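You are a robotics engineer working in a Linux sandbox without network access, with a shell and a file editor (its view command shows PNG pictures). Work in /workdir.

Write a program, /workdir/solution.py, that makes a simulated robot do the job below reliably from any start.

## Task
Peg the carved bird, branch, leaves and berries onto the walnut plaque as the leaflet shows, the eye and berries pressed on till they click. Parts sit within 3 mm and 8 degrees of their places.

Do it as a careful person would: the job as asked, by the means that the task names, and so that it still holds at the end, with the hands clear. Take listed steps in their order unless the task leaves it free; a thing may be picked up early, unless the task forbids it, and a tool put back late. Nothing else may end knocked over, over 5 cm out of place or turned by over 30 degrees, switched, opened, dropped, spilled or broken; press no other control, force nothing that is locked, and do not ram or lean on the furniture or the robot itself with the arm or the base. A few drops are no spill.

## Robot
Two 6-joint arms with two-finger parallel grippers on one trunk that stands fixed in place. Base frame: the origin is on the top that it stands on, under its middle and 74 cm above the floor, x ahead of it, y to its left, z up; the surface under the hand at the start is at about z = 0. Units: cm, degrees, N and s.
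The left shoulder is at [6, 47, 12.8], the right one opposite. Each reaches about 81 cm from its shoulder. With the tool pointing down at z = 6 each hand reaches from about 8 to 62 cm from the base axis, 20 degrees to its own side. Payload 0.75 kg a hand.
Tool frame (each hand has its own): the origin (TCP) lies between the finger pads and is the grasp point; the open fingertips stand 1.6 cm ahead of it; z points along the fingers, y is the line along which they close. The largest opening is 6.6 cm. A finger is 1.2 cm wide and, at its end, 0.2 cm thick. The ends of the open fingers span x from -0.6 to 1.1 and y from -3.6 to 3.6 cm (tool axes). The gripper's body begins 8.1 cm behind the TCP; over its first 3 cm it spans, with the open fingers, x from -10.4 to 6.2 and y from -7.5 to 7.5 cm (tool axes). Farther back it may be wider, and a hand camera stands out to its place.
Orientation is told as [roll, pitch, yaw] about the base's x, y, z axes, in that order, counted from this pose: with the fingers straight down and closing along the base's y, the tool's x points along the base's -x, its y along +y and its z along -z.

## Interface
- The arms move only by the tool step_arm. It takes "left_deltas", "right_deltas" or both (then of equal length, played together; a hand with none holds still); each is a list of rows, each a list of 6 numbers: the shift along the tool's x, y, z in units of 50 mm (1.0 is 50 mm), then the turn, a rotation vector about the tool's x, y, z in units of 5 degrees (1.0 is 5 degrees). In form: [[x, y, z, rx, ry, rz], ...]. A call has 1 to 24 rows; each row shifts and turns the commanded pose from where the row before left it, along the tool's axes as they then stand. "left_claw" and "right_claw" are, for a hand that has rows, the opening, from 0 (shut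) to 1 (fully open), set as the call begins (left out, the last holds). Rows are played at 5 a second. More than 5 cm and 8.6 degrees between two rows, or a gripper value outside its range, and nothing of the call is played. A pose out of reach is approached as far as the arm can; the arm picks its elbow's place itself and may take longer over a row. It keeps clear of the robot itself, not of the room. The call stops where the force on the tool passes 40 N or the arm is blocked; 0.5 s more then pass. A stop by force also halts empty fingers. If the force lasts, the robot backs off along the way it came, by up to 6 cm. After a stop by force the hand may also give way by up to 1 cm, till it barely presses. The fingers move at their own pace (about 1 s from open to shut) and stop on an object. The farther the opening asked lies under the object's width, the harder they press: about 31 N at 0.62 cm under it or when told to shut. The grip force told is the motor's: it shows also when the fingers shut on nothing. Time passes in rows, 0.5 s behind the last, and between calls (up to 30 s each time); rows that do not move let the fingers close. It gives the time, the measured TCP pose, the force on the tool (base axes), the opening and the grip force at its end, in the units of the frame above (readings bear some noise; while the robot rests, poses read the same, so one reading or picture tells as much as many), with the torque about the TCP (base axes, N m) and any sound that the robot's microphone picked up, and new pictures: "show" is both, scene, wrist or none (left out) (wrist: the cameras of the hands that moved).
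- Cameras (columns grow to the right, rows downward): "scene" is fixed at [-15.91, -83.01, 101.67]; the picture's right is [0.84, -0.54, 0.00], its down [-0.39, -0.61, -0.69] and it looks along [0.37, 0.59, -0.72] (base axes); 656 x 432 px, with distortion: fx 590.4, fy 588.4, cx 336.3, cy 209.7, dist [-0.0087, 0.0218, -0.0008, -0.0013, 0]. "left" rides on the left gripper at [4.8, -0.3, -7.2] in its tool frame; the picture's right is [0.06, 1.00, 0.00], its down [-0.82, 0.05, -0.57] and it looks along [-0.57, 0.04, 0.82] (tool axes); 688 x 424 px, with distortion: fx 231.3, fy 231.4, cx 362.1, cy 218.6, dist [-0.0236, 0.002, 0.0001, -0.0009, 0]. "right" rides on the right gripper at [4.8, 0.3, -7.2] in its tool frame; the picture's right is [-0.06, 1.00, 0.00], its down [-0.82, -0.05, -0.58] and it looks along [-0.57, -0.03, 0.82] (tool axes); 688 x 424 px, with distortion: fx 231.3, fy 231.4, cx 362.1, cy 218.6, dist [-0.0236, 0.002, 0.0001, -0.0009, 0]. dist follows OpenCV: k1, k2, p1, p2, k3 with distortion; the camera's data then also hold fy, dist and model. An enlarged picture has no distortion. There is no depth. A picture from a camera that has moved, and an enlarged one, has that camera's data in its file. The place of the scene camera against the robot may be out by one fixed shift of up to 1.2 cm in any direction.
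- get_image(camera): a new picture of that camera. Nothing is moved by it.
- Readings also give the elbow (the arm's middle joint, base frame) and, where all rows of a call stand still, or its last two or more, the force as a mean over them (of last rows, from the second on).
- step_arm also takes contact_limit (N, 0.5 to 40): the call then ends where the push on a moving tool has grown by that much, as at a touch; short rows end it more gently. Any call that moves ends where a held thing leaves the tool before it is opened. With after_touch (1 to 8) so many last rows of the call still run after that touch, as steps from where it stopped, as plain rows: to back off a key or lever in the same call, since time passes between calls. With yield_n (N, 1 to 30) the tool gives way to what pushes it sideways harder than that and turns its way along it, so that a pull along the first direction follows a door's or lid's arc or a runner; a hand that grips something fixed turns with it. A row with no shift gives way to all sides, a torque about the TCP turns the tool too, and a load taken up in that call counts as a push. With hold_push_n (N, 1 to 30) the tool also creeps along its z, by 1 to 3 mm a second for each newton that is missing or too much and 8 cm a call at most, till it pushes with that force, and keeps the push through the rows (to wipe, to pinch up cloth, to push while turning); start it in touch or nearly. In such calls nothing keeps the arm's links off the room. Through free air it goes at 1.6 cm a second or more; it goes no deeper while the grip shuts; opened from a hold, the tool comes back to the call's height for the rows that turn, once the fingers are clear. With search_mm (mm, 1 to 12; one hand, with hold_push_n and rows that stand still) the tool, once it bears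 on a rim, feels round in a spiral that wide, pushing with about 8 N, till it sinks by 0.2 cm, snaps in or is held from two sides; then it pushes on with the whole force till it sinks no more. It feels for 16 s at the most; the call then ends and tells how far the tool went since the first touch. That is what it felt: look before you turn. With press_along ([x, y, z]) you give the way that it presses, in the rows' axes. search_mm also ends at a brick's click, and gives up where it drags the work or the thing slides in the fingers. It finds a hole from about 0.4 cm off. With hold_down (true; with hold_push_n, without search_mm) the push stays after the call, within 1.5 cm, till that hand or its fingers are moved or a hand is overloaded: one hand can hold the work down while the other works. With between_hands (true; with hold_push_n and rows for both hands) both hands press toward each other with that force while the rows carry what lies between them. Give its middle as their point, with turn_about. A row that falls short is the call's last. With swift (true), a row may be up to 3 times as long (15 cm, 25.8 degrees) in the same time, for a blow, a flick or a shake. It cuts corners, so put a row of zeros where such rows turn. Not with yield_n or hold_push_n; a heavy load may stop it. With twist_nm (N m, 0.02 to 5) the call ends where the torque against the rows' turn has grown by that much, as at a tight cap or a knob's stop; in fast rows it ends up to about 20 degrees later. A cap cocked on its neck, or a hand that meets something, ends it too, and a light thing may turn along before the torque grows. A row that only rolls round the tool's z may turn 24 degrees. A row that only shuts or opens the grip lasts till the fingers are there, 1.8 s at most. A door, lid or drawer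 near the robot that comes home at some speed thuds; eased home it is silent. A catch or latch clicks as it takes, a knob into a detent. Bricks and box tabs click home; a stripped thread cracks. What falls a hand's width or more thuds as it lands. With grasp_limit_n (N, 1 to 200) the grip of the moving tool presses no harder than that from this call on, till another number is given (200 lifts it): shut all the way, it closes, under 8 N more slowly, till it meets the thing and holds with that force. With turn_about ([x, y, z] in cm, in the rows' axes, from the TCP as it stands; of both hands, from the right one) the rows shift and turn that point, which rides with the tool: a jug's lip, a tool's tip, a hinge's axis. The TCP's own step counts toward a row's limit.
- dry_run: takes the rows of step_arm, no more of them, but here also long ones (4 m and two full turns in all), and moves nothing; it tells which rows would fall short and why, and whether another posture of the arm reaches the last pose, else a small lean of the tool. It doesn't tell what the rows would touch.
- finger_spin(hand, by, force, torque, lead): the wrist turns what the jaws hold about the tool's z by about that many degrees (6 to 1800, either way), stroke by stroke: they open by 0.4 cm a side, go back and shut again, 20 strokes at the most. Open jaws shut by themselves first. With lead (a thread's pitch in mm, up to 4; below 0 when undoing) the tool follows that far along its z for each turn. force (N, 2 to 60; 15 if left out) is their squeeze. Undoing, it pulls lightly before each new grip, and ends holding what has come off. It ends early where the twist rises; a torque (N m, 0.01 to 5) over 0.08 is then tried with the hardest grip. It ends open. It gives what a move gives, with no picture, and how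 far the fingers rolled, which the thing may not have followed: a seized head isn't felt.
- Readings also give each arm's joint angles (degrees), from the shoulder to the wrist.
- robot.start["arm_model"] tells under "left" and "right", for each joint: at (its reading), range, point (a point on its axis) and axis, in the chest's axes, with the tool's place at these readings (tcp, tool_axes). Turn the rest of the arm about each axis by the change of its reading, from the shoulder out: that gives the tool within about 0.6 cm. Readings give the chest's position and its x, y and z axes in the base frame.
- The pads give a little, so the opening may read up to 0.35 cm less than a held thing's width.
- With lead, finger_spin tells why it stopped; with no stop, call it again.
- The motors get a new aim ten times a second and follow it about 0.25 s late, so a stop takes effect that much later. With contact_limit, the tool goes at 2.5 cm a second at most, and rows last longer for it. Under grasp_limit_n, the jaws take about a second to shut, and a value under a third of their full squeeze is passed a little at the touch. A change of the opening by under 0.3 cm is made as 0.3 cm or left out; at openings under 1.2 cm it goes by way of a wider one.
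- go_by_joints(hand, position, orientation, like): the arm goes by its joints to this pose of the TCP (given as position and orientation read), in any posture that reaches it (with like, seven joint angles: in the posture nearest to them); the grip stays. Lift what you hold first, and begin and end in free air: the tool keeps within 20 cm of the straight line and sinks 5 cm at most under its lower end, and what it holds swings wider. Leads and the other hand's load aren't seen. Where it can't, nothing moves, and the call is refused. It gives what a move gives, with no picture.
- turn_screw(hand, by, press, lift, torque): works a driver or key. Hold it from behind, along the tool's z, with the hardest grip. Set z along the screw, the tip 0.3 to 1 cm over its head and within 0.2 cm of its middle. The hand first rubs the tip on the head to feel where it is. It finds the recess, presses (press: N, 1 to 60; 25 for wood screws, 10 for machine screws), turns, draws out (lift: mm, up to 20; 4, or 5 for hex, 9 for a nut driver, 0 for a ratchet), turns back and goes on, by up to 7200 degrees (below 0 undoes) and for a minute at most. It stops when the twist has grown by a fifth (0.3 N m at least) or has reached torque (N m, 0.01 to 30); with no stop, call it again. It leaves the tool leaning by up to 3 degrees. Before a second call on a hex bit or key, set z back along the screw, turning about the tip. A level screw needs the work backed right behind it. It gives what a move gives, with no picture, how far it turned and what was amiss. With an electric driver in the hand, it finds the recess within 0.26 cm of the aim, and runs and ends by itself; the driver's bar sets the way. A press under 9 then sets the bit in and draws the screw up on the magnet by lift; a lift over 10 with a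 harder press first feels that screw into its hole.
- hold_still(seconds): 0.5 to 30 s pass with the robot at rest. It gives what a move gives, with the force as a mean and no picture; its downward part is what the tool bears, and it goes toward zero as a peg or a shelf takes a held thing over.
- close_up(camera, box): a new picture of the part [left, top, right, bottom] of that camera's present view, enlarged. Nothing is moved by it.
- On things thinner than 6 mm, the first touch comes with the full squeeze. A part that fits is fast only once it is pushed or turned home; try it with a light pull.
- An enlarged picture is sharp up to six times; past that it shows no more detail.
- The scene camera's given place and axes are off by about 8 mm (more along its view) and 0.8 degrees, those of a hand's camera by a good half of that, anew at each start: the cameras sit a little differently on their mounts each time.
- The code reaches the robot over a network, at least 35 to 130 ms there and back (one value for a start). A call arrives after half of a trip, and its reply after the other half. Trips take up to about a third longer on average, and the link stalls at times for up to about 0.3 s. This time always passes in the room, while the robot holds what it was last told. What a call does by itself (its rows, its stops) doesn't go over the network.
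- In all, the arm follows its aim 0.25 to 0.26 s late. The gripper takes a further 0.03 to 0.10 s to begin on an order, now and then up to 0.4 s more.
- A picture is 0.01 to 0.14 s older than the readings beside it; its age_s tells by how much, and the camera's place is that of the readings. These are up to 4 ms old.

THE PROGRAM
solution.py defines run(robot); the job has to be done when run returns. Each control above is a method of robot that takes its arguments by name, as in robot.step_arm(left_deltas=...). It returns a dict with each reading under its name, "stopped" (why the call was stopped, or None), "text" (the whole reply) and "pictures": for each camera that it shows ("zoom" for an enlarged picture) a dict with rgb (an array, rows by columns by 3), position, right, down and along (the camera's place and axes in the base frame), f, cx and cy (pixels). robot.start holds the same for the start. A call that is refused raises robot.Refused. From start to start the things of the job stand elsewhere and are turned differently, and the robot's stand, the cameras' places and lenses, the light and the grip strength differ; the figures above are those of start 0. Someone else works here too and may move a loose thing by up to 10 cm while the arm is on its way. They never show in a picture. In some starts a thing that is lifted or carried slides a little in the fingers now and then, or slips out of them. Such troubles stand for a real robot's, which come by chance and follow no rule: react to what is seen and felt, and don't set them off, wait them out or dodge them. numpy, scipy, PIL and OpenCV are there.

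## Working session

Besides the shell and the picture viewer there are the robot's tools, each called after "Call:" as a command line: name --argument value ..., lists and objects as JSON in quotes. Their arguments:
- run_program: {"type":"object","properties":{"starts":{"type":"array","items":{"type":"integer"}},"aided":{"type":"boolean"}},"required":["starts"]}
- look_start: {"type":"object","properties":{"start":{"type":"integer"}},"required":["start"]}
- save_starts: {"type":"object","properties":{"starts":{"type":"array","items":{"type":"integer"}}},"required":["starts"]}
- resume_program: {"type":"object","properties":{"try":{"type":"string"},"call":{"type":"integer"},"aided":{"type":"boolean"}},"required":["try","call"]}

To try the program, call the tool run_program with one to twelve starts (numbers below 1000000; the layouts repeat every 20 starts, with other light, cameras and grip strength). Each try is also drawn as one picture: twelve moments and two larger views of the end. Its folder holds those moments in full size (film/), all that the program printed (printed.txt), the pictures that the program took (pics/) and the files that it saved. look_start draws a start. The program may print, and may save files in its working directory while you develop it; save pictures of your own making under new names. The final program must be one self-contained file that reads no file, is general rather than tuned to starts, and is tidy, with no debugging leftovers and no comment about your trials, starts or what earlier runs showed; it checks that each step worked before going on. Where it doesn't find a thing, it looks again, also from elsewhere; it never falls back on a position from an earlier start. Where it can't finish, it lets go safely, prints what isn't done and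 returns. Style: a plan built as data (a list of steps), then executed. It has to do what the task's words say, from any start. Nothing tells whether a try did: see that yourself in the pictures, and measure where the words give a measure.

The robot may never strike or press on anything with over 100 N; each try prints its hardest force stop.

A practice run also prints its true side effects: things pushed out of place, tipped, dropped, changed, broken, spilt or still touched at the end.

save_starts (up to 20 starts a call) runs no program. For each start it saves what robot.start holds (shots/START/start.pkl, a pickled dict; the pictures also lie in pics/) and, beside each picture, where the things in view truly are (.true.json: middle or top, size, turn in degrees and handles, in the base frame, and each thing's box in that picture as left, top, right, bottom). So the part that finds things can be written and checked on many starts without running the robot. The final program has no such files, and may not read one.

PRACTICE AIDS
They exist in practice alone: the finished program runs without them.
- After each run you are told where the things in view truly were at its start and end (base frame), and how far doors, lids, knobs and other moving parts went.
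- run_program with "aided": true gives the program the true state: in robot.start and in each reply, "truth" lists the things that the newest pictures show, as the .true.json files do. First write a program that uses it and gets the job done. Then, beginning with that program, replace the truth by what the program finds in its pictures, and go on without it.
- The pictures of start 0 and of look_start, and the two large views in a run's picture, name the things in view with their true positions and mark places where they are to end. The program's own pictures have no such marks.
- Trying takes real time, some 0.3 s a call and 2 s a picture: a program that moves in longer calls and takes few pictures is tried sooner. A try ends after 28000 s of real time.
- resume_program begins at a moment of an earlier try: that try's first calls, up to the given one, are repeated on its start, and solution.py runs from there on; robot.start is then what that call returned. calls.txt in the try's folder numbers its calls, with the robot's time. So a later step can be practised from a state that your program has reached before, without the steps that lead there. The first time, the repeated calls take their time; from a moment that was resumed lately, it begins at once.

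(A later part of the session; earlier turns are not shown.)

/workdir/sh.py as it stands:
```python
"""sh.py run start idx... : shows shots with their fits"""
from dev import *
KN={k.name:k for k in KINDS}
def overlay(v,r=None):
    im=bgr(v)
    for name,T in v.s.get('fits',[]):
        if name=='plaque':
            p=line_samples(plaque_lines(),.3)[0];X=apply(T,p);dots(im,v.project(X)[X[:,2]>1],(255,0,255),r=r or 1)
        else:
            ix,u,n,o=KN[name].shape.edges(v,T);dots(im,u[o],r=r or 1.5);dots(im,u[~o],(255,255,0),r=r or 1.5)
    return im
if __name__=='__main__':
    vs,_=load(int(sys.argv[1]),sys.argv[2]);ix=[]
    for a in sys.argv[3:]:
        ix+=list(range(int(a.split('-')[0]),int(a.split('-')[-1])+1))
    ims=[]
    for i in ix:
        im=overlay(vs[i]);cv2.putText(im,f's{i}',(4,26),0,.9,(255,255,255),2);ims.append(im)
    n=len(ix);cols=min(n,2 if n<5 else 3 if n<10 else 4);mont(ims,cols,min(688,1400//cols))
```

```bash
cd /workdir && sed -n 212,228p runs/035_start30/log.txt | cut -c1-170; cat src/75_grips.py; python sh.py 35 30 142 144 145 156
```

```text
[679 s138 694s] inspect 0.98 berry at [ 49.6 -30.8   1.9] yaw 1 tilt 0
[679 s138 694s] MOVE berry 2 0.0 right final [ 3.6  0.  19. ]mm [  0. 180.   0.]deg 2.8
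[681 s139 699s] track berry 0.89 [ 1.8  0.3 -0.3]mm [-1.1 -9.8  1.7]deg
[695 s139 711s] gripped 1.48 of 1.6 [-0.8 -0.6  0.7]mm [ 0.2  0.4 -0.4]deg
[697 s140 712s] track berry 0.87 [-0.2  0.  -0.1]mm [-0.  -0.  -0.3]deg
[699 s141 716s] track berry 0.83 [0. 0. 0.]mm [-0.   0.   0.5]deg
[700 s142 716s] plaque 0.87 [ 0.1  0.2 -0.1]mm [0.  0.2 0.3]deg
[702 s143 718s] track berry 0.88 [-0.  -0.   0.1]mm [-0.   0.  -0.4]deg
[703 s144 718s] plaque 0.84 [-0.2  0.2 -0. ]mm [0.2 0.2 0.3]deg
[718 s144 730s] REPLY None ['heard: snap'] 
[718 s144 730s]   bear 4 [34.31 -4.67  3.  ] [ 3.5  5.7 14. ] 1
[718 s144 730s] entered berry 2 (0, 0, 0) 0.01 [-0.2 -0.6 -0.1] [ 3.5  5.7 14. ]
[723 s145 736s] plaque 0.86 [-0.7  0.5 -0.1]mm [0.  0.1 0.4]deg
[724 s146 736s] track berry 0.96 [-0.2  0.2  1. ]mm [-0.  -0.   0.8]deg
[724 s146 736s] seat berry 2 [ 0.1  0.1  1.  -0.  -0.   0.8]
[724 s146 736s] DONE berry 2
[726 s147 740s] inspect 0.99 berry at [ 37.9 -33.5   1.9] yaw 1 tilt 0


# --------------------------------------------------------------------------------- choosing grips

FINGER_ROOMS = (0.6, 0.35)    # how far each open finger stands off the part: as a rule, and in a tight spot
CAMERA_IN_TOOL = np.array([4.8, 0, -7.2])


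@dataclass(eq=False)
class Grip:
    tool: np.ndarray     # the tool's pose in the part's frame
    width: float
    opening: float
    cost: float

    @property
    def hull(self):
        return hand_hull(round(self.width, 1), round(self.opening, 1))


def grips_at(kind, point, orientation, depth, cost):
    """The grips whose pads close on this point, so deep behind their tips; none where the part would squirt out."""
    tool = pose(orientation, point) @ shift(-FINGERTIP[0], 0, depth - FINGERTIP[2])
    x, y, z = (apply(inv(tool), kind.shape.points) - FINGERTIP).T
    inner, pad, outer = (y[(abs(x) < half) & (z < 0.3)] for half in (0.3, 0.55, 0.7))
    if len(inner) < 4:
        return []
    slope, width = max(outer.max() - inner.max(), inner.min() - outer.min()) / 0.4, np.ptp(pad)
    return [Grip(tool @ shift(0, (pad.min() + pad.max()) / 2, 0), width, width + 2 * room,
                 cost + 8 * slope ** 2 + 8 * (FINGER_ROOMS[0] - room))
            for room in FINGER_ROOMS if slope < 0.4 and width + 2 * room < WIDEST]


@lru_cache(maxsize=None)
def top_grips(kind, roll, yaws, leans, offsets, cants=(0,)):
    """Grips from above on a part that lies with this roll; the hand leans along its pads and is canted across them."""
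    rolled = pose(turn([roll * DEG, 0, 0]))
    bottom = apply(rolled, kind.shape.corners)[:, 2].min()
    middle = apply(rolled, [0, 0, kind.shape.middle[2]])
    grips = []
    for yaw, lean, cant, offset, gap in product(*map(np.radians, (yaws, leans, cants)), offsets, (0.25, 0.5)):
        height = gap + 0.5 * abs(np.sin(lean)) + 0.3 * np.cos(lean) + abs(cant)
        if height < kind.shape.size[2] - 0.15:
            point = [offset * np.cos(yaw), middle[1] + offset * np.sin(yaw), bottom + height]
            T = inv(rolled) @ hand_pose(point, yaw, lean)
            cost = (lean / (22 * DEG)) ** 2 + abs(cant) / (3 * DEG)
            cost += 6 * (gap - 0.25) + 4 * abs(offset) / kind.shape.size[0]
            grips += grips_at(kind, T[:3, 3], T[:3, :3] @ turn([cant, 0, 0]), 0.3, cost)
    for grip in grips:
        sight = apply(inv(grip.tool), kind.shape.corners) - CAMERA_IN_TOOL
        grip.cost += 3 * ((sight[:, 0] / sight[:, 2]).max() > 0.08)
    return grips


def pegging_grips(kind):
    return top_grips(kind, 0, (0,) if kind.round else (0, 180), range(-40, 41, 10), kind.grip_points)


def moving_grips(kind, roll):
    if kind.round:
        yaws = (0, 90, 180, 270) if roll % 180 else (0,)
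        return top_grips(kind, roll, yaws, range(-40, 41, 10), (-0.25, 0, 0.25), (0, -12, 12))
    offsets = tuple(np.linspace(-1, 1, 9) * kind.shape.size[0] / 3)
    return top_grips(kind, roll, range(0, 360, 15), (-30, -15, 0, 15, 30), offsets, (0, -12, 12))


def end_grips_at(kind, tool, cost):
    """The grips with the tool at this pose that have both ends of the part well inside the pads, facing each other."""
    X = apply(inv(tool), kind.shape.points) - FINGERTIP
    inside = np.minimum(0.5 - 0.15 * X[:, 2] - abs(X[:, 0]), -X[:, 2])
    low, high = X[inside > -0.3, 1].min(initial=0), X[inside > -0.3, 1].max(initial=0)
    ends = [(inside > 0) & (abs(X[:, 1] - y) < 0.04) for y in (low, high)]
    bite, width = min(inside[end].max(initial=0) for end in ends), high - low
    if bite < 0.12:
        return []
    askew = np.linalg.norm(X[ends[0], None, ::2] - X[ends[1], ::2], axis=2).min() / width
    return [Grip(tool @ shift(0, (low + high) / 2, 0), width, width + 2 * room,
                 cost + 10 * max(0, 0.4 - bite) + (askew / 0.1) ** 2 + 8 * (FINGER_ROOMS[0] - room))
            for room in FINGER_ROOMS if askew < 0.25 and width + 2 * room < WIDEST]


@lru_cache(maxsize=None)
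def rolling_grips(kind, roll, pitch):
    """The best grips on the ends of a part that lies so, for each lean from which the hand can roll it upright."""
    T, floor = lying(kind, 0 * UP, 0, roll, pitch), height_map([])
    middle, grips = (0, 0, 0.45 * kind.shape.size[2]), []
    for side, lean, yaw in product((1, -1) if abs(roll) > 135 else (np.sign(roll),), range(25, 51, 5), (90, -90)):
        hand = turn([(side * lean - roll) * DEG, 0, 0]) @ hand_pose((0, 0, 0), yaw * DEG)[:3, :3]
        options = []
        for skew, x, z in product(range(-16, 17, 4), np.arange(-0.45, 0.5, 0.15), np.arange(0, 1, 0.15)):
            tool = pose(turn([0, 0, skew * DEG]) @ hand, middle) @ shift(*[x, 0, z] - FINGERTIP)
            options += end_grips_at(kind, tool, (skew / 20) ** 2 + abs(x) + z)
        clear = (grip for grip in sorted(options, key=lambda grip: grip.cost)
                 if room_below(floor, T @ grip.tool, grip.hull) > 0.04)
        grips += islice(clear, 2)
    return grips


def roll_of(T):
    """A part's roll about its length, to the nearest quarter turn, in degrees."""
    roll = int(90 * round(np.arctan2(T[2, 1], T[2, 2]) / DEG / 90))
    return 180 if roll == -180 else roll


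def same_poses(kind, T):
    """The poses that look alike: an upright bead may be turned at will."""
    if not kind.round or T[2, 2] < 0.7:
        return [T]
    return [T @ flat_pose(0, 0, 0, spin * DEG - yaw_of(T)) for spin in range(0, 360, 15)]


def strain(arm, tool, hull, heights):
    """How awkward it is for the arm to come down to this pose; infinite where it cannot."""
    if tool[2, 2] > -0.6:
        return np.inf
    room = room_below(heights, tool, hull)
    q, over = (arm.joints_for(shift(0, 0, z) @ tool) if room > 0 else None for z in (0, 3.5))
    if q is None or over is None:
        return np.inf
    stretch, lean, twisted = np.degrees([0.96 - over[2], np.arccos(-tool[2, 2] * 0.9999), abs(q[5])])
    return (max(0, stretch) / 18) ** 2 + (max(0, lean - 30) / 15) ** 2 + max(0, twisted - 150) / 20


def best_pose(arm, kind, T, grip, heights):
    """The least strain of this grip on a part at this pose, and the part's pose that gives it."""
    return min(((strain(arm, option @ grip.tool, grip.hull, heights), option) for option in same_poses(kind, T)),
               key=lambda choice: choice[0])


@dataclass
class Move:
    """One carry of a part: onto its peg, or to a spot from which it is taken anew."""
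    cost: float
    arm: Arm
    grip: Grip
    start: np.ndarray
    end: np.ndarray
    final: bool


def resting(kind, spot, rotation):
    """The pose of a part that is turned so and touches the floor at this spot's height."""
    return pose(rotation, spot - UP * (kind.shape.corners @ rotation[2]).min())


def lying(kind, spot, yaw, roll, pitch=0):
    return resting(kind, spot, Rotation.from_euler("xyz", [roll, pitch, yaw], degrees=True).as_matrix())


class Planner:
    """Chooses how a part gets to the peg of a step."""

    def __init__(self, arms, bench, part, step=None):
        self.arms, self.bench, self.part, self.kind = arms, bench, part, part.kind
        self.start, self.heights = bench.on_floor(part.kind, part.pose), bench.heights(without=part)
        unclear = height_map([footprint(other.kind, other.pose, 1) for other in bench.unclear])
        bare = (abs(self.heights - MAT_TOP) < 0.01) & (unclear == 0)
        self.free_mat = cv2.distanceTransform(bare.astype(np.uint8), cv2.DIST_L2, 3) / MAP_SCALE
        if step:
            seat, heights = bench.plaque @ bench.place_of(step), bench.heights(without=part, covering=step)
            endings = [(*best_pose(arm, self.kind, seat, grip, heights), arm, grip)
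                       for arm in arms for grip in pegging_grips(self.kind)]
            self.endings = [ending for ending in endings if ending[0] < np.inf]

    def taking(self, arm, T, grip):
        """The least cost of this grip on the part at this pose, and the pose; what was tried before costs more."""
        cost, start = best_pose(arm, self.kind, T, grip, self.heights)
        for tool in self.bench.tried if cost < np.inf else ():
            change = inv(tool) @ start @ grip.tool
            cost += 1.5 * (np.linalg.norm(change[:3, 3]) < 1.2 and np.trace(change[:3, :3]) > 1 + 2 * np.cos(18 * DEG))
        return cost + grip.cost, start

    def direct(self, T):
        """The best move from this pose straight onto the peg, or None."""
        best = None
        for cost, seat, arm, grip in sorted(self.endings, key=lambda ending: ending[0] + ending[3].cost):
            if roll_of(T) == 0 and (best is None or cost + grip.cost < best.cost):
                more, start = self.taking(arm, T, grip)
                if cost + more < (best.cost if best else np.inf):
                    best = Move(cost + more, arm, grip, start, seat, True)
        return best

    def holds(self, T, grips):
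        """The grips that can take the part at this pose, cheapest first."""
        options = [(*self.taking(arm, T, grip), arm, grip) for arm in self.arms for grip in grips
                   if (T @ grip.tool)[2, 2] < -0.6]
        return sorted((option for option in options if option[0] < np.inf), key=lambda option: option[0])

    def spots(self):
        """Free places on the mat, the near and roomy ones first."""
        steps = np.stack(np.meshgrid(np.arange(-31, 32, 2.5), np.arange(-8, 15, 2.5)), -1).reshape(-1, 2)
        points = apply(self.bench.plaque, lift(steps, MAT_TOP - PLAQUE_TOP))
        room = height_at(self.free_mat, points)
        points, room = points[room > 2.5], room[room > 2.5]
        points = points[np.argsort(np.linalg.norm(points - self.part.middle, axis=1) - 4 * np.minimum(room, 6))]
        return [*points[:16], *points[16::4]]

    def is_free(self, T):
        return height_at(self.free_mat, apply(T, self.kind.shape.corners)).min() > 1.2

    def rolling_holds(self, T):
        roll, pitch = np.degrees([np.arctan2(T[2, 1], T[2, 2]), -np.arcsin(T[2, 0])])
        return self.holds(T, rolling_grips(self.kind, 5 * round(roll / 5), 2 * round(pitch / 2)))

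    def outlook(self, T):
        """The cost of going on from this pose."""
        if roll_of(T) == 0:
            move = self.direct(T)
            return move.cost if move else np.inf
        return min([hold[0] for hold in self.rolling_holds(T)], default=np.inf)

    def set_down(self, holds, rolls):
        """The best move with one of these holds that leaves the part with one of these rolls, or None.

        With each roll come the roll and the pitch that the part makes up for by itself once it is let go.
        """
        best, outlooks = None, {}
        for rank, spot in enumerate(self.spots()):
            for (roll, short, pitch), yaw in product(rolls, range(0, 360, 30)):
                end = lying(self.kind, spot, yaw, roll + short, pitch)
                for cost, start, arm, grip in holds if self.is_free(end) else ():
                    cost += 0.15 * rank + (short / 10) ** 2 + (pitch / 8) ** 2
                    if cost < (best.cost if best else np.inf):
                        cost += strain(arm, end @ grip.tool, grip.hull, self.heights)
                    if cost < (best.cost if best else np.inf):
                        if (rank, yaw, roll) not in outlooks:
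                            outlooks[rank, yaw, roll] = self.outlook(lying(self.kind, spot, yaw, roll))
                        cost += outlooks[rank, yaw, roll]
                    if cost < (best.cost if best else np.inf):
                        best = Move(cost, arm, grip, start, end, False)
            if best and rank >= 3:
                break
        return best

    def next_move(self):
        T, roll = self.start, roll_of(self.start)
        if roll == 0:
            move = self.direct(T)
            if move is None or move.cost > 7:
                detour = self.set_down(self.holds(T, moving_grips(self.kind, 0))[:8], [(0, 0, 0)])
                move = detour if detour and (move is None or detour.cost + 2 < move.cost) else move
            return move
        if roll == 180:
            rolls = [(side, short * np.sign(side), pitch)
                     for side, short, pitch in product((90, -90), (0, 10), (0, -8, 8))]
        else:
            rolls = [(0, short * np.sign(roll), 0) for short in (0, 10, 20)]
        return (self.set_down(self.rolling_holds(T), rolls)
                or self.set_down(self.holds(T, moving_grips(self.kind, roll))[:8], [(roll, 0, 0)]))
```

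View /workdir/pics/m.png

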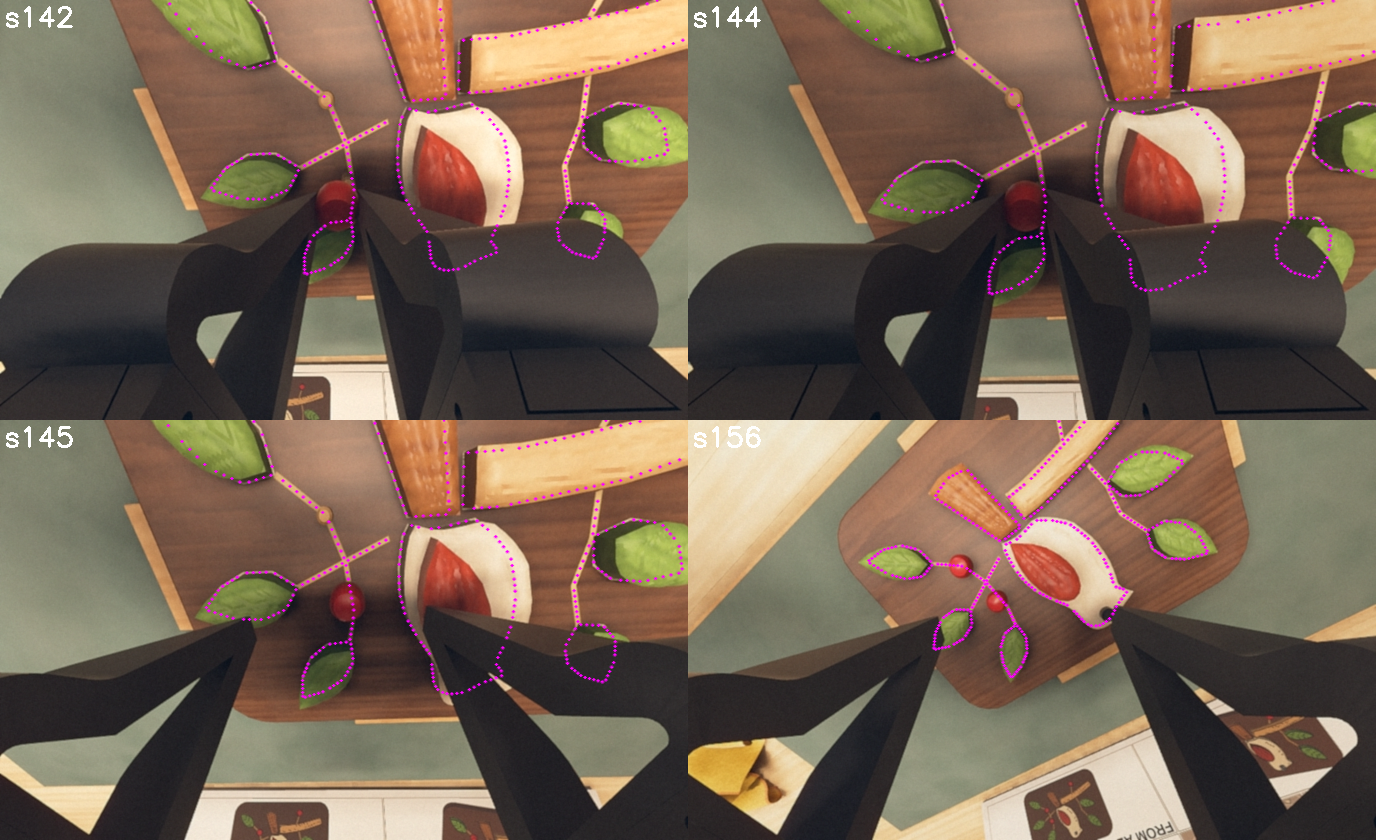

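```bash
cd /workdir && cat src/70_bench.py
```

```text
# ------------------------------------------------------------------------------------- the bench

MAT_TOP = 1.2
# Boxes in the plaque's frame: least x, least y, most x, most y, and the height of the top above the table.
BOARD = (-36, -12.5, 36, 19.5, MAT_TOP)
CLAMPS = [(-4.5, -10.9, 4.5, 10.9, 2.0), (-14.4, -4.5, 14.4, 4.5, 2.0)]
PLAQUE = (-13, -9.5, 13, 9.5, PLAQUE_TOP)
LEAFLET_WIDTH, LEAFLET_HEIGHT, LEAFLET_FOOT, LEAFLET_LEAN = 42, 26.5, 21.2, 0.36
DUSTER_HEIGHT = 6.0
ROBOT_FEET = [((0, 0), 99, 8), ((6, 47), 15, 10), ((6, -47), 15, 10)]
MAP_ORIGIN, MAP_SCALE, MAP_SIZE = np.array([-20, -80]), 8, (160 * 8, 110 * 8)


def within(points, box, margin=0.0):
    return ((points[..., :2] > np.subtract(box[:2], margin)) & (points[..., :2] < np.add(box[2:4], margin))).all(-1)


@lru_cache(maxsize=None)
def hand_hull(*openings):
    """Points on the hand's hull in the tool's frame, each with the room that it needs below it."""
    def rim(low_x, high_x, low_y, high_y, z):
        return np.array([(low_x, low_y, z), (high_x, low_y, z), (high_x, high_y, z), (low_x, high_y, z)])

    def shell(rims, count):
        corners = np.concatenate([np.linspace(a, b, count) for a, b in zip(rims, rims[1:])])
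        return np.linspace(corners, np.roll(corners, 1, 1), 2, endpoint=False).reshape(-1, 3)

    finger = shell([rim(-0.15, 0.86, 0, 0.2, 1.655), rim(-0.9, 1.3, 0, 1.1, -0.5), rim(-2.7, 2.7, 0, 2.2, -4.5)], 5)
    finger = np.concatenate([finger + [0, opening / 2, 0] for opening in openings])
    points = np.concatenate([
        finger, finger * [1, -1, 1], shell([rim(-3.2, 3.2, -7.5, 7.5, z) for z in (-7, -10)], 2),
        shell([rim(4, 5.3, -1.2, 1.2, -6.8), rim(4, 6.2, -1.2, 1.2, -7.7)], 2),
        shell([rim(-9.9, 0, -2.8, 2.8, -9.4), rim(-11, 4, -2.8, 2.8, -11.8), rim(-4, 4, -4, 4, -22)], 3)])
    return points, 0.1 + 0.04 * (1.655 - points[:, 2])


@dataclass(eq=False)
class Part:
    kind: Kind
    pose: np.ndarray
    score: float = 1.0
    urgent: bool = False     # it has been handled or has strayed, so it comes before the others of its kind

    @property
    def middle(self):
        return apply(self.pose, self.kind.shape.middle)

    def overlaps(self, other):
        lengths = self.kind.shape.size[0] + other.kind.shape.size[0]
        return np.hypot(*(self.middle - other.middle)[:2]) < 0.35 * lengths + 0.4


class Bench:
    """What is known of the plaque and of everything around it."""

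    def __init__(self, plaque):
        self.plaque, self.plaque_lost = plaque, False
        self.leaflet = (-28.0, 28.0)     # its two ends along the plaque's x
        self.duster = np.zeros((0, 2))
        self.loose = []
        self.unclear = []                # things that were seen but not made out
        self.tried = []                  # the tool's poses at which a part was to be taken
        self.placed = {}                 # step name -> Part, posed in the plaque's frame

    def place_of(self, step):
        """Where a step's part belongs, in the plaque's frame."""
        return self.placed[step.on].pose @ step.place if step.on else step.place

    def pegs(self, but=None):
        """The top of each peg that is still free, in the plaque's frame."""
        return [point for step in PLAN
                if step is not but and step.name not in self.placed and (not step.on or step.on in self.placed)
                for point in apply(self.place_of(step), lift(step.kind.holes, step.peg))]

    def floor(self, point):
        """The height of the surface that a part would lie on here."""
        local = apply(inv(self.plaque), point)
        if within(local, PLAQUE):
            return max(PLAQUE_TOP, height_at(height_map(self.placed_things()), point))
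        return MAT_TOP if within(local, BOARD) else 0.0

    def on_floor(self, kind, T):
        """A part's pose, raised onto what it lies on where it was seen a little lower."""
        corners = apply(T, kind.shape.corners)
        sunk = self.floor(corners[corners[:, 2].argmin()]) - corners[:, 2].min()
        return shift(0, 0, sunk * (0 < sunk < 0.6)) @ T

    def placed_things(self, but=None):
        return [footprint(part.kind, self.plaque @ part.pose, 0.2)
                for part in self.placed.values() if part.kind is not but]

    def open_ground(self, on_plaque):
        """A test for the points at which a loose part might lie."""
        taken = height_map(self.placed_things(but=BODY))

        def allowed(points):
            local = apply(inv(self.plaque), points)
            hidden = within(local, (self.leaflet[0], LEAFLET_FOOT + 0.5, self.leaflet[1], 99))
            clamped = np.any([within(local, clamp) for clamp in CLAMPS], 0)
            return np.where(within(local, PLAQUE) | clamped, on_plaque & (height_at(taken, points) == 0),
                            ~hidden & (np.hypot(points[..., 0], points[..., 1]) > 8))
        return allowed

    def on_rim(self, points):
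        local = apply(inv(self.plaque), points)
        return within(local, BOARD, 0.7) & ~within(local, BOARD, -0.9)

    def note_bystanders(self, views):
        """Find the leaflet by its white paper and the duster by its yellow."""
        def tones_at(view, points):
            X = apply(inv(view.camera), points)
            pixels = view.project(X)
            return sample(view.tones, pixels) - view.mat, view.shows(pixels) & (X[..., 2] > 1)

        along, up = np.meshgrid(np.arange(-36, 36, 0.25), np.arange(0.4, 3, 0.2))
        face = apply(self.plaque, np.dstack([along, LEAFLET_FOOT + 0.3 + LEAFLET_LEAN * up, up - PLAQUE_TOP]))
        ground = lift(np.dstack(np.meshgrid(np.arange(5, 65, 0.5), np.arange(-60, 60, 0.5))), 2.5)
        paper, yellow = np.zeros(along.shape[1]), np.zeros(ground.shape[:2], np.uint8)
        for view in views:
            tones, seen = tones_at(view, face)
            paper += (np.where(tones[..., 1] < 0, 1, -1) * seen).sum(0)
            tones, seen = tones_at(view, ground)
            yellow |= seen & (tones[..., 0] > 0.1) & (tones[..., 1] > 0.55)
        start = along[0, np.convolve(np.sign(paper), np.ones(4 * LEAFLET_WIDTH), "valid").argmax()]
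        self.leaflet = (start - 0.3, start + LEAFLET_WIDTH + 0.3)
        yellow = cv2.morphologyEx(yellow, cv2.MORPH_CLOSE, np.ones((3, 3)))
        yellow = cv2.morphologyEx(yellow, cv2.MORPH_OPEN, np.ones((5, 5)))
        self.duster = ground[::2, ::2][yellow[::2, ::2] > 0]

    def heights(self, without=None, covering=None):
        """A map of how high everything stands, but for one loose part and one step's pegs."""
        def corners(left, near, right, far):
            return apply(self.plaque, [(left, near, 0), (right, near, 0), (right, far, 0), (left, far, 0)])

        things = [(corners(*box[:4]), box[4], 0.15) for box in (BOARD, *CLAMPS, PLAQUE)]
        things += [([peg, peg], peg[2], 0.65) for peg in apply(self.plaque, np.reshape(self.pegs(covering), (-1, 3)))]
        things += [([spot, spot], DUSTER_HEIGHT, 0.8) for spot in self.duster]
        things += [([spot, spot], top, radius) for spot, top, radius in ROBOT_FEET]
        things += [([(-20, y), (90, y)], 99, 12) for y in (SIDE_BOUND + 12, -SIDE_BOUND - 12)]
        things += [(corners(self.leaflet[0], LEAFLET_FOOT + LEAFLET_LEAN * (z - 1), self.leaflet[1], 42), z, 0.8)
                   for z in np.arange(1, LEAFLET_HEIGHT + 2)]
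        things += [footprint(part.kind, part.pose, 0.35)
                   for part in self.loose if part is not without and part.score > 0.4]
        return height_map(things + self.placed_things())


def footprint(kind, T, margin):
    points = apply(T, kind.shape.corners)
    outline = points[:len(points) // 3] if T[2, 2] > 0.95 and not kind.round else cv2.convexHull(
        points[:, :2].astype(np.float32))[:, 0]
    return outline, points[:, 2].max(), margin


def height_map(things):
    """A map from each thing's outline, its top and the margin to be kept around it."""
    grid = np.zeros(MAP_SIZE, np.float32)
    for outline, top, margin in sorted(things, key=lambda thing: thing[1]):
        cells = np.rint((np.asarray(outline)[:, :2] - MAP_ORIGIN) * MAP_SCALE).astype(np.int32)
        cv2.fillPoly(grid, [cells], float(top))
        cv2.polylines(grid, [cells], True, float(top), int(2 * margin * MAP_SCALE) + 1)
    return grid


def height_at(heights, points):
    cells = np.rint((points[..., :2] - MAP_ORIGIN) * MAP_SCALE).astype(int)
    return heights[np.clip(cells[..., 1], 0, MAP_SIZE[0] - 1), np.clip(cells[..., 0], 0, MAP_SIZE[1] - 1)]


def room_below(heights, tool, hull):
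    """By how much the hand could sink at this pose; negative where it is too near to something."""
    points, needs = hull
    points = apply(tool, points)
    return (points[:, 2] - needs - height_at(heights, points)).min()
```

```bash
cd /workdir && for r in 033 034 035; do for d in runs/${r}_start*; do grep -h "entered tail\|MOVE tail.*final\|seat tail" $d/log.txt | head -9 | sed "s/^\[[^]]*\]/${d#runs/}/" | sed 's/  */ /g' | cut -c1-120; done; done
```

```text
033_start14 MOVE tail 0.18 left final [ 3.6 -0.2 19. ]mm [ 0. 180. 0.]deg 3.46
033_start14 entered tail (0, 0, 0) -0.15 [-0.5 -0.5 1.5] [ 3.1 -8.4 16.2]
033_start14 seat tail [ 0.4 -0.2 0.2 -0. -0. -0.4]
033_start14 seat tail [-0.6 0.1 -0.3 0. -0. 0.2]
033_start16 MOVE tail 0.18 left final [ 3.6 -0.2 19. ]mm [ 0. 180. 0.]deg 3.46
033_start16 entered tail (0, 0, 0) -0.01 [0.2 0.2 0.1] [-2.3 3.1 12.6]
033_start16 seat tail [ 0.3 -0.3 0.3 0. 0. -0.1]
033_start16 seat tail [-0.6 -0. -0.2 0. -0. 0.1]
033_start17 MOVE tail 0.18 left final [ 3.6 -0.2 19. ]mm [ 0. 180. 0.]deg 3.46
033_start17 entered tail (0, 0, 0) -0.02 [-1.1 -0.2 0.2] [-5.3 16.2 12.9]
033_start17 seat tail [ 0.1 0.2 0.9 0. -0.1 -0.3]
033_start17 seat tail [-0.1 0.3 -0.5 0. -0.1 0.1]
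033_start3 MOVE tail 1.15 left final [ 8. -0.1 18.5]mm [ -0. -160. -0.]deg 3.49
033_start3 entered tail (0, 0, 0) -0.09 [-0.4 0.4 0.9] [ 0.7 8.2 17.6]
033_start3 seat tail [-0. 0.5 -0. 0. -0. 0.2]
033_start3 seat tail [-0.5 0. -0.3 0. -0. -0. ]
034_start1 MOVE tail 3.97 left final [-1.1 -0.2 22.8]mm [-179.3 0. 15.7]deg 2.97
034_start1 entered tail (0, 0, 0) -0.0 [-0.3 0.3 0. ] [ 6.5 -11.7 19.1]
034_start1 seat tail [-0.4 -0.3 0.4 0.4 -0.6 -0.5]
034_start1 seat tail [-0. 0.2 -0.6 0. -0. 0.1]
034_start13 MOVE tail 0.39 left final [ 5.8 -0.1 19.1]mm [ -0. -170. -0.]deg 3.49
034_start13 entered tail (0, 0, 0) -0.04 [0.1 0. 0.4] [-1.7 9.5 11.7]
034_start13 seat tail [ 0.3 0.2 0.4 0. -0. 0.5]
034_start13 seat tail [-0.5 -0. -0.6 0. -0. 0.3]
034_start19 MOVE tail 3.93 left final [11.4 -0. 16.1]mm [ -0. -140. -0.]deg 3.55
034_start19 entered tail (0, 0, 0) -0.16 [0.5 1.6 1.6] [ 7.4 -17.2 18.7]
034_start19 seat tail [ 0.3 0.2 -0. -0. -0. -0.7]
034_start19 seat tail [-0.5 -0. -0.4 0. -0. 0.1]
034_start4 MOVE tail 1.45 left final [ 4.7 0. 21. ]mm [ 0. 160. 0.]deg 3.58
034_start4 entered tail (0, 0, 0) -0.12 [-1.4 -0.7 1.2] [-7.1 10. 12.9]
034_start4 seat tail [-0.1 -0.1 0.1 0. 0. -0.4]
034_start4 seat tail [-0.6 -0. -0.4 0. -0. 0.2]
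034_start6 MOVE tail 0.18 left final [ 3.6 -0.2 19. ]mm [ 0. 180. 0.]deg 3.46
034_start6 entered tail (0, 0, 0) -0.06 [-0.2 0.4 0.6] [ 5.9 -12.3 18.6]
034_start6 seat tail [ 0.2 -0.3 0.6 0. 0. -0.6]
034_start6 seat tail [-0.6 0.5 -0.6 0. -0. 0.1]
034_start8 MOVE tail 0.18 left final [ 3.6 -0.2 19. ]mm [ 0. 180. 0.]deg 3.46
034_start8 entered tail (0, 0, 0) -0.03 [-0.3 -0.7 0.3] [-2.9 3.1 12.8]
034_start8 seat tail [-0.2 0. 1.1 1.2 1.7 -0.1]
034_start8 seat tail [-0.3 -0.1 -0.5 0. -0. 0.2]
035_start20 MOVE tail 0.18 left final [-3.6 -0.2 19. ]mm [180. -0. 0.]deg 3.46
035_start20 entered tail (0, 0, 0) 0.83 [-0.6 0.2 -8.3] [-2.3 5.2 13.2]
035_start20 entered tail (0, 0, 0) -0.02 [-0.8 -0. 0.2] [-4.5 8.7 13.5]
035_start20 seat tail [-0.4 0.1 0.9 0.3 -1.1 -0.6]
035_start20 seat tail [-0. 0.3 -1.5 1. -1.5 0.2]
035_start22 MOVE tail 0.19 left final [ 3.6 -0.2 19. ]mm [ 0. 180. 0.]deg 3.46
035_start22 entered tail (0, 0, 0) 0.62 [ 1.8 1.1 -6.2] [-1.8 4.8 13. ]
035_start22 MOVE tail 0.19 left final [ 3.6 -0.2 19. ]mm [ 0. 180. 0.]deg 3.46
035_start22 entered tail (0, 0, 0) 0.46 [ 1.2 -0.1 -4.6] [-9.3 20.7 11. ]
035_start22 MOVE tail 0.39 left final [-1.1 -0.1 20.3]mm [-179.3 0. 15.7]deg 3.49
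035_start22 entered tail (0, 0, 0) 0.71 [-0.7 -0.1 -7.1] [ 0.4 1.7 17.6]
035_start22 MOVE tail 0.88 left final [ 0.2 0. 19.1]mm [179.3 -0. 15.7]deg 3.58
035_start22 entered tail (0, 0, 0) -0.09 [-1.3 0.1 0.9] [-12.3 18.9 11.8]
035_start22 seat tail [-0.1 0.1 1.5 0. 0. -0.1]
035_start25 MOVE tail 0.18 left final [ 3.6 -0.2 19. ]mm [ 0. 180. 0.]deg 3.46
035_start25 entered tail (0, 0, 0) -0.05 [-0.2 -0.4 0.5] [ 2.7 -9.6 19.7]
035_start25 seat tail [ 0.1 -0.1 -0. 0. -0. -0.2]
035_start25 seat tail [-0.6 0.1 -0.4 0. -0. 0. ]
035_start27 MOVE tail 0.18 left final [ 3.6 -0.2 19. ]mm [ 0. 180. 0.]deg 3.46
035_start27 entered tail (0, 0, 0) 0.86 [-0.6 1.7 -8.6] [-2.8 6.5 12.9]
035_start27 entered tail (0, 0, 0) -0.19 [-0.6 -0.2 1.9] [-8.4 18.2 10.4]
035_start27 seat tail [ 0.2 -0.3 -0.1 0. 0. 0.3]
035_start27 seat tail [-0.6 0.1 -0.6 0. -0. 0. ]
035_start30 MOVE tail 0.51 left final [ 2.4 0. 19. ]mm [180. -0. 0.]deg 3.58
035_start30 entered tail (0, 0, 0) 0.02 [-0.1 -1.6 -0.2] [-4.7 10.4 10.2]
035_start30 seat tail [-0.3 -0.3 0.7 1.4 -0.8 -0.2]
035_start30 seat tail [ 0.1 0.4 -1.5 1. -1.7 0.3]
035_start31 MOVE tail 0.18 left final [ 3.6 -0.2 19. ]mm [ 0. 180. 0.]deg 3.46
035_start31 entered tail (0, 0, 0) -0.02 [-1. -1.6 0.2] [-2.6 7.5 10.9]
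035_start31 seat tail [-0.2 0.4 0.4 1.1 0.9 0.4]
035_start31 seat tail [-0.3 0. -0.6 0. -0. 0. ]
035_start35 MOVE tail 0.18 left final [ 3.6 -0.2 19. ]mm [ 0. 180. 0.]deg 3.46
035_start35 entered tail (0, 0, 0) -0.04 [-0.2 -1. 0.4] [ 1.9 -3.6 12.6]
035_start35 seat tail [ 0.2 -0.1 0. 0.1 -2.2 0.2]
035_start35 seat tail [-0.6 0.4 0.3 1.6 -1.4 -0. ]
035_start38 MOVE tail 0.18 left final [ 3.6 -0.2 19. ]mm [ 0. 180. 0.]deg 3.46
035_start38 entered tail (0, 0, 0) -0.05 [-0.9 -0.9 0.5] [-1. 3. 14.]
035_start38 seat tail [ 0.1 -0.3 0.2 0.3 -1.6 -0.4]
035_start38 seat tail [-0.3 0.1 -0.4 0. -0. 0.2]
```

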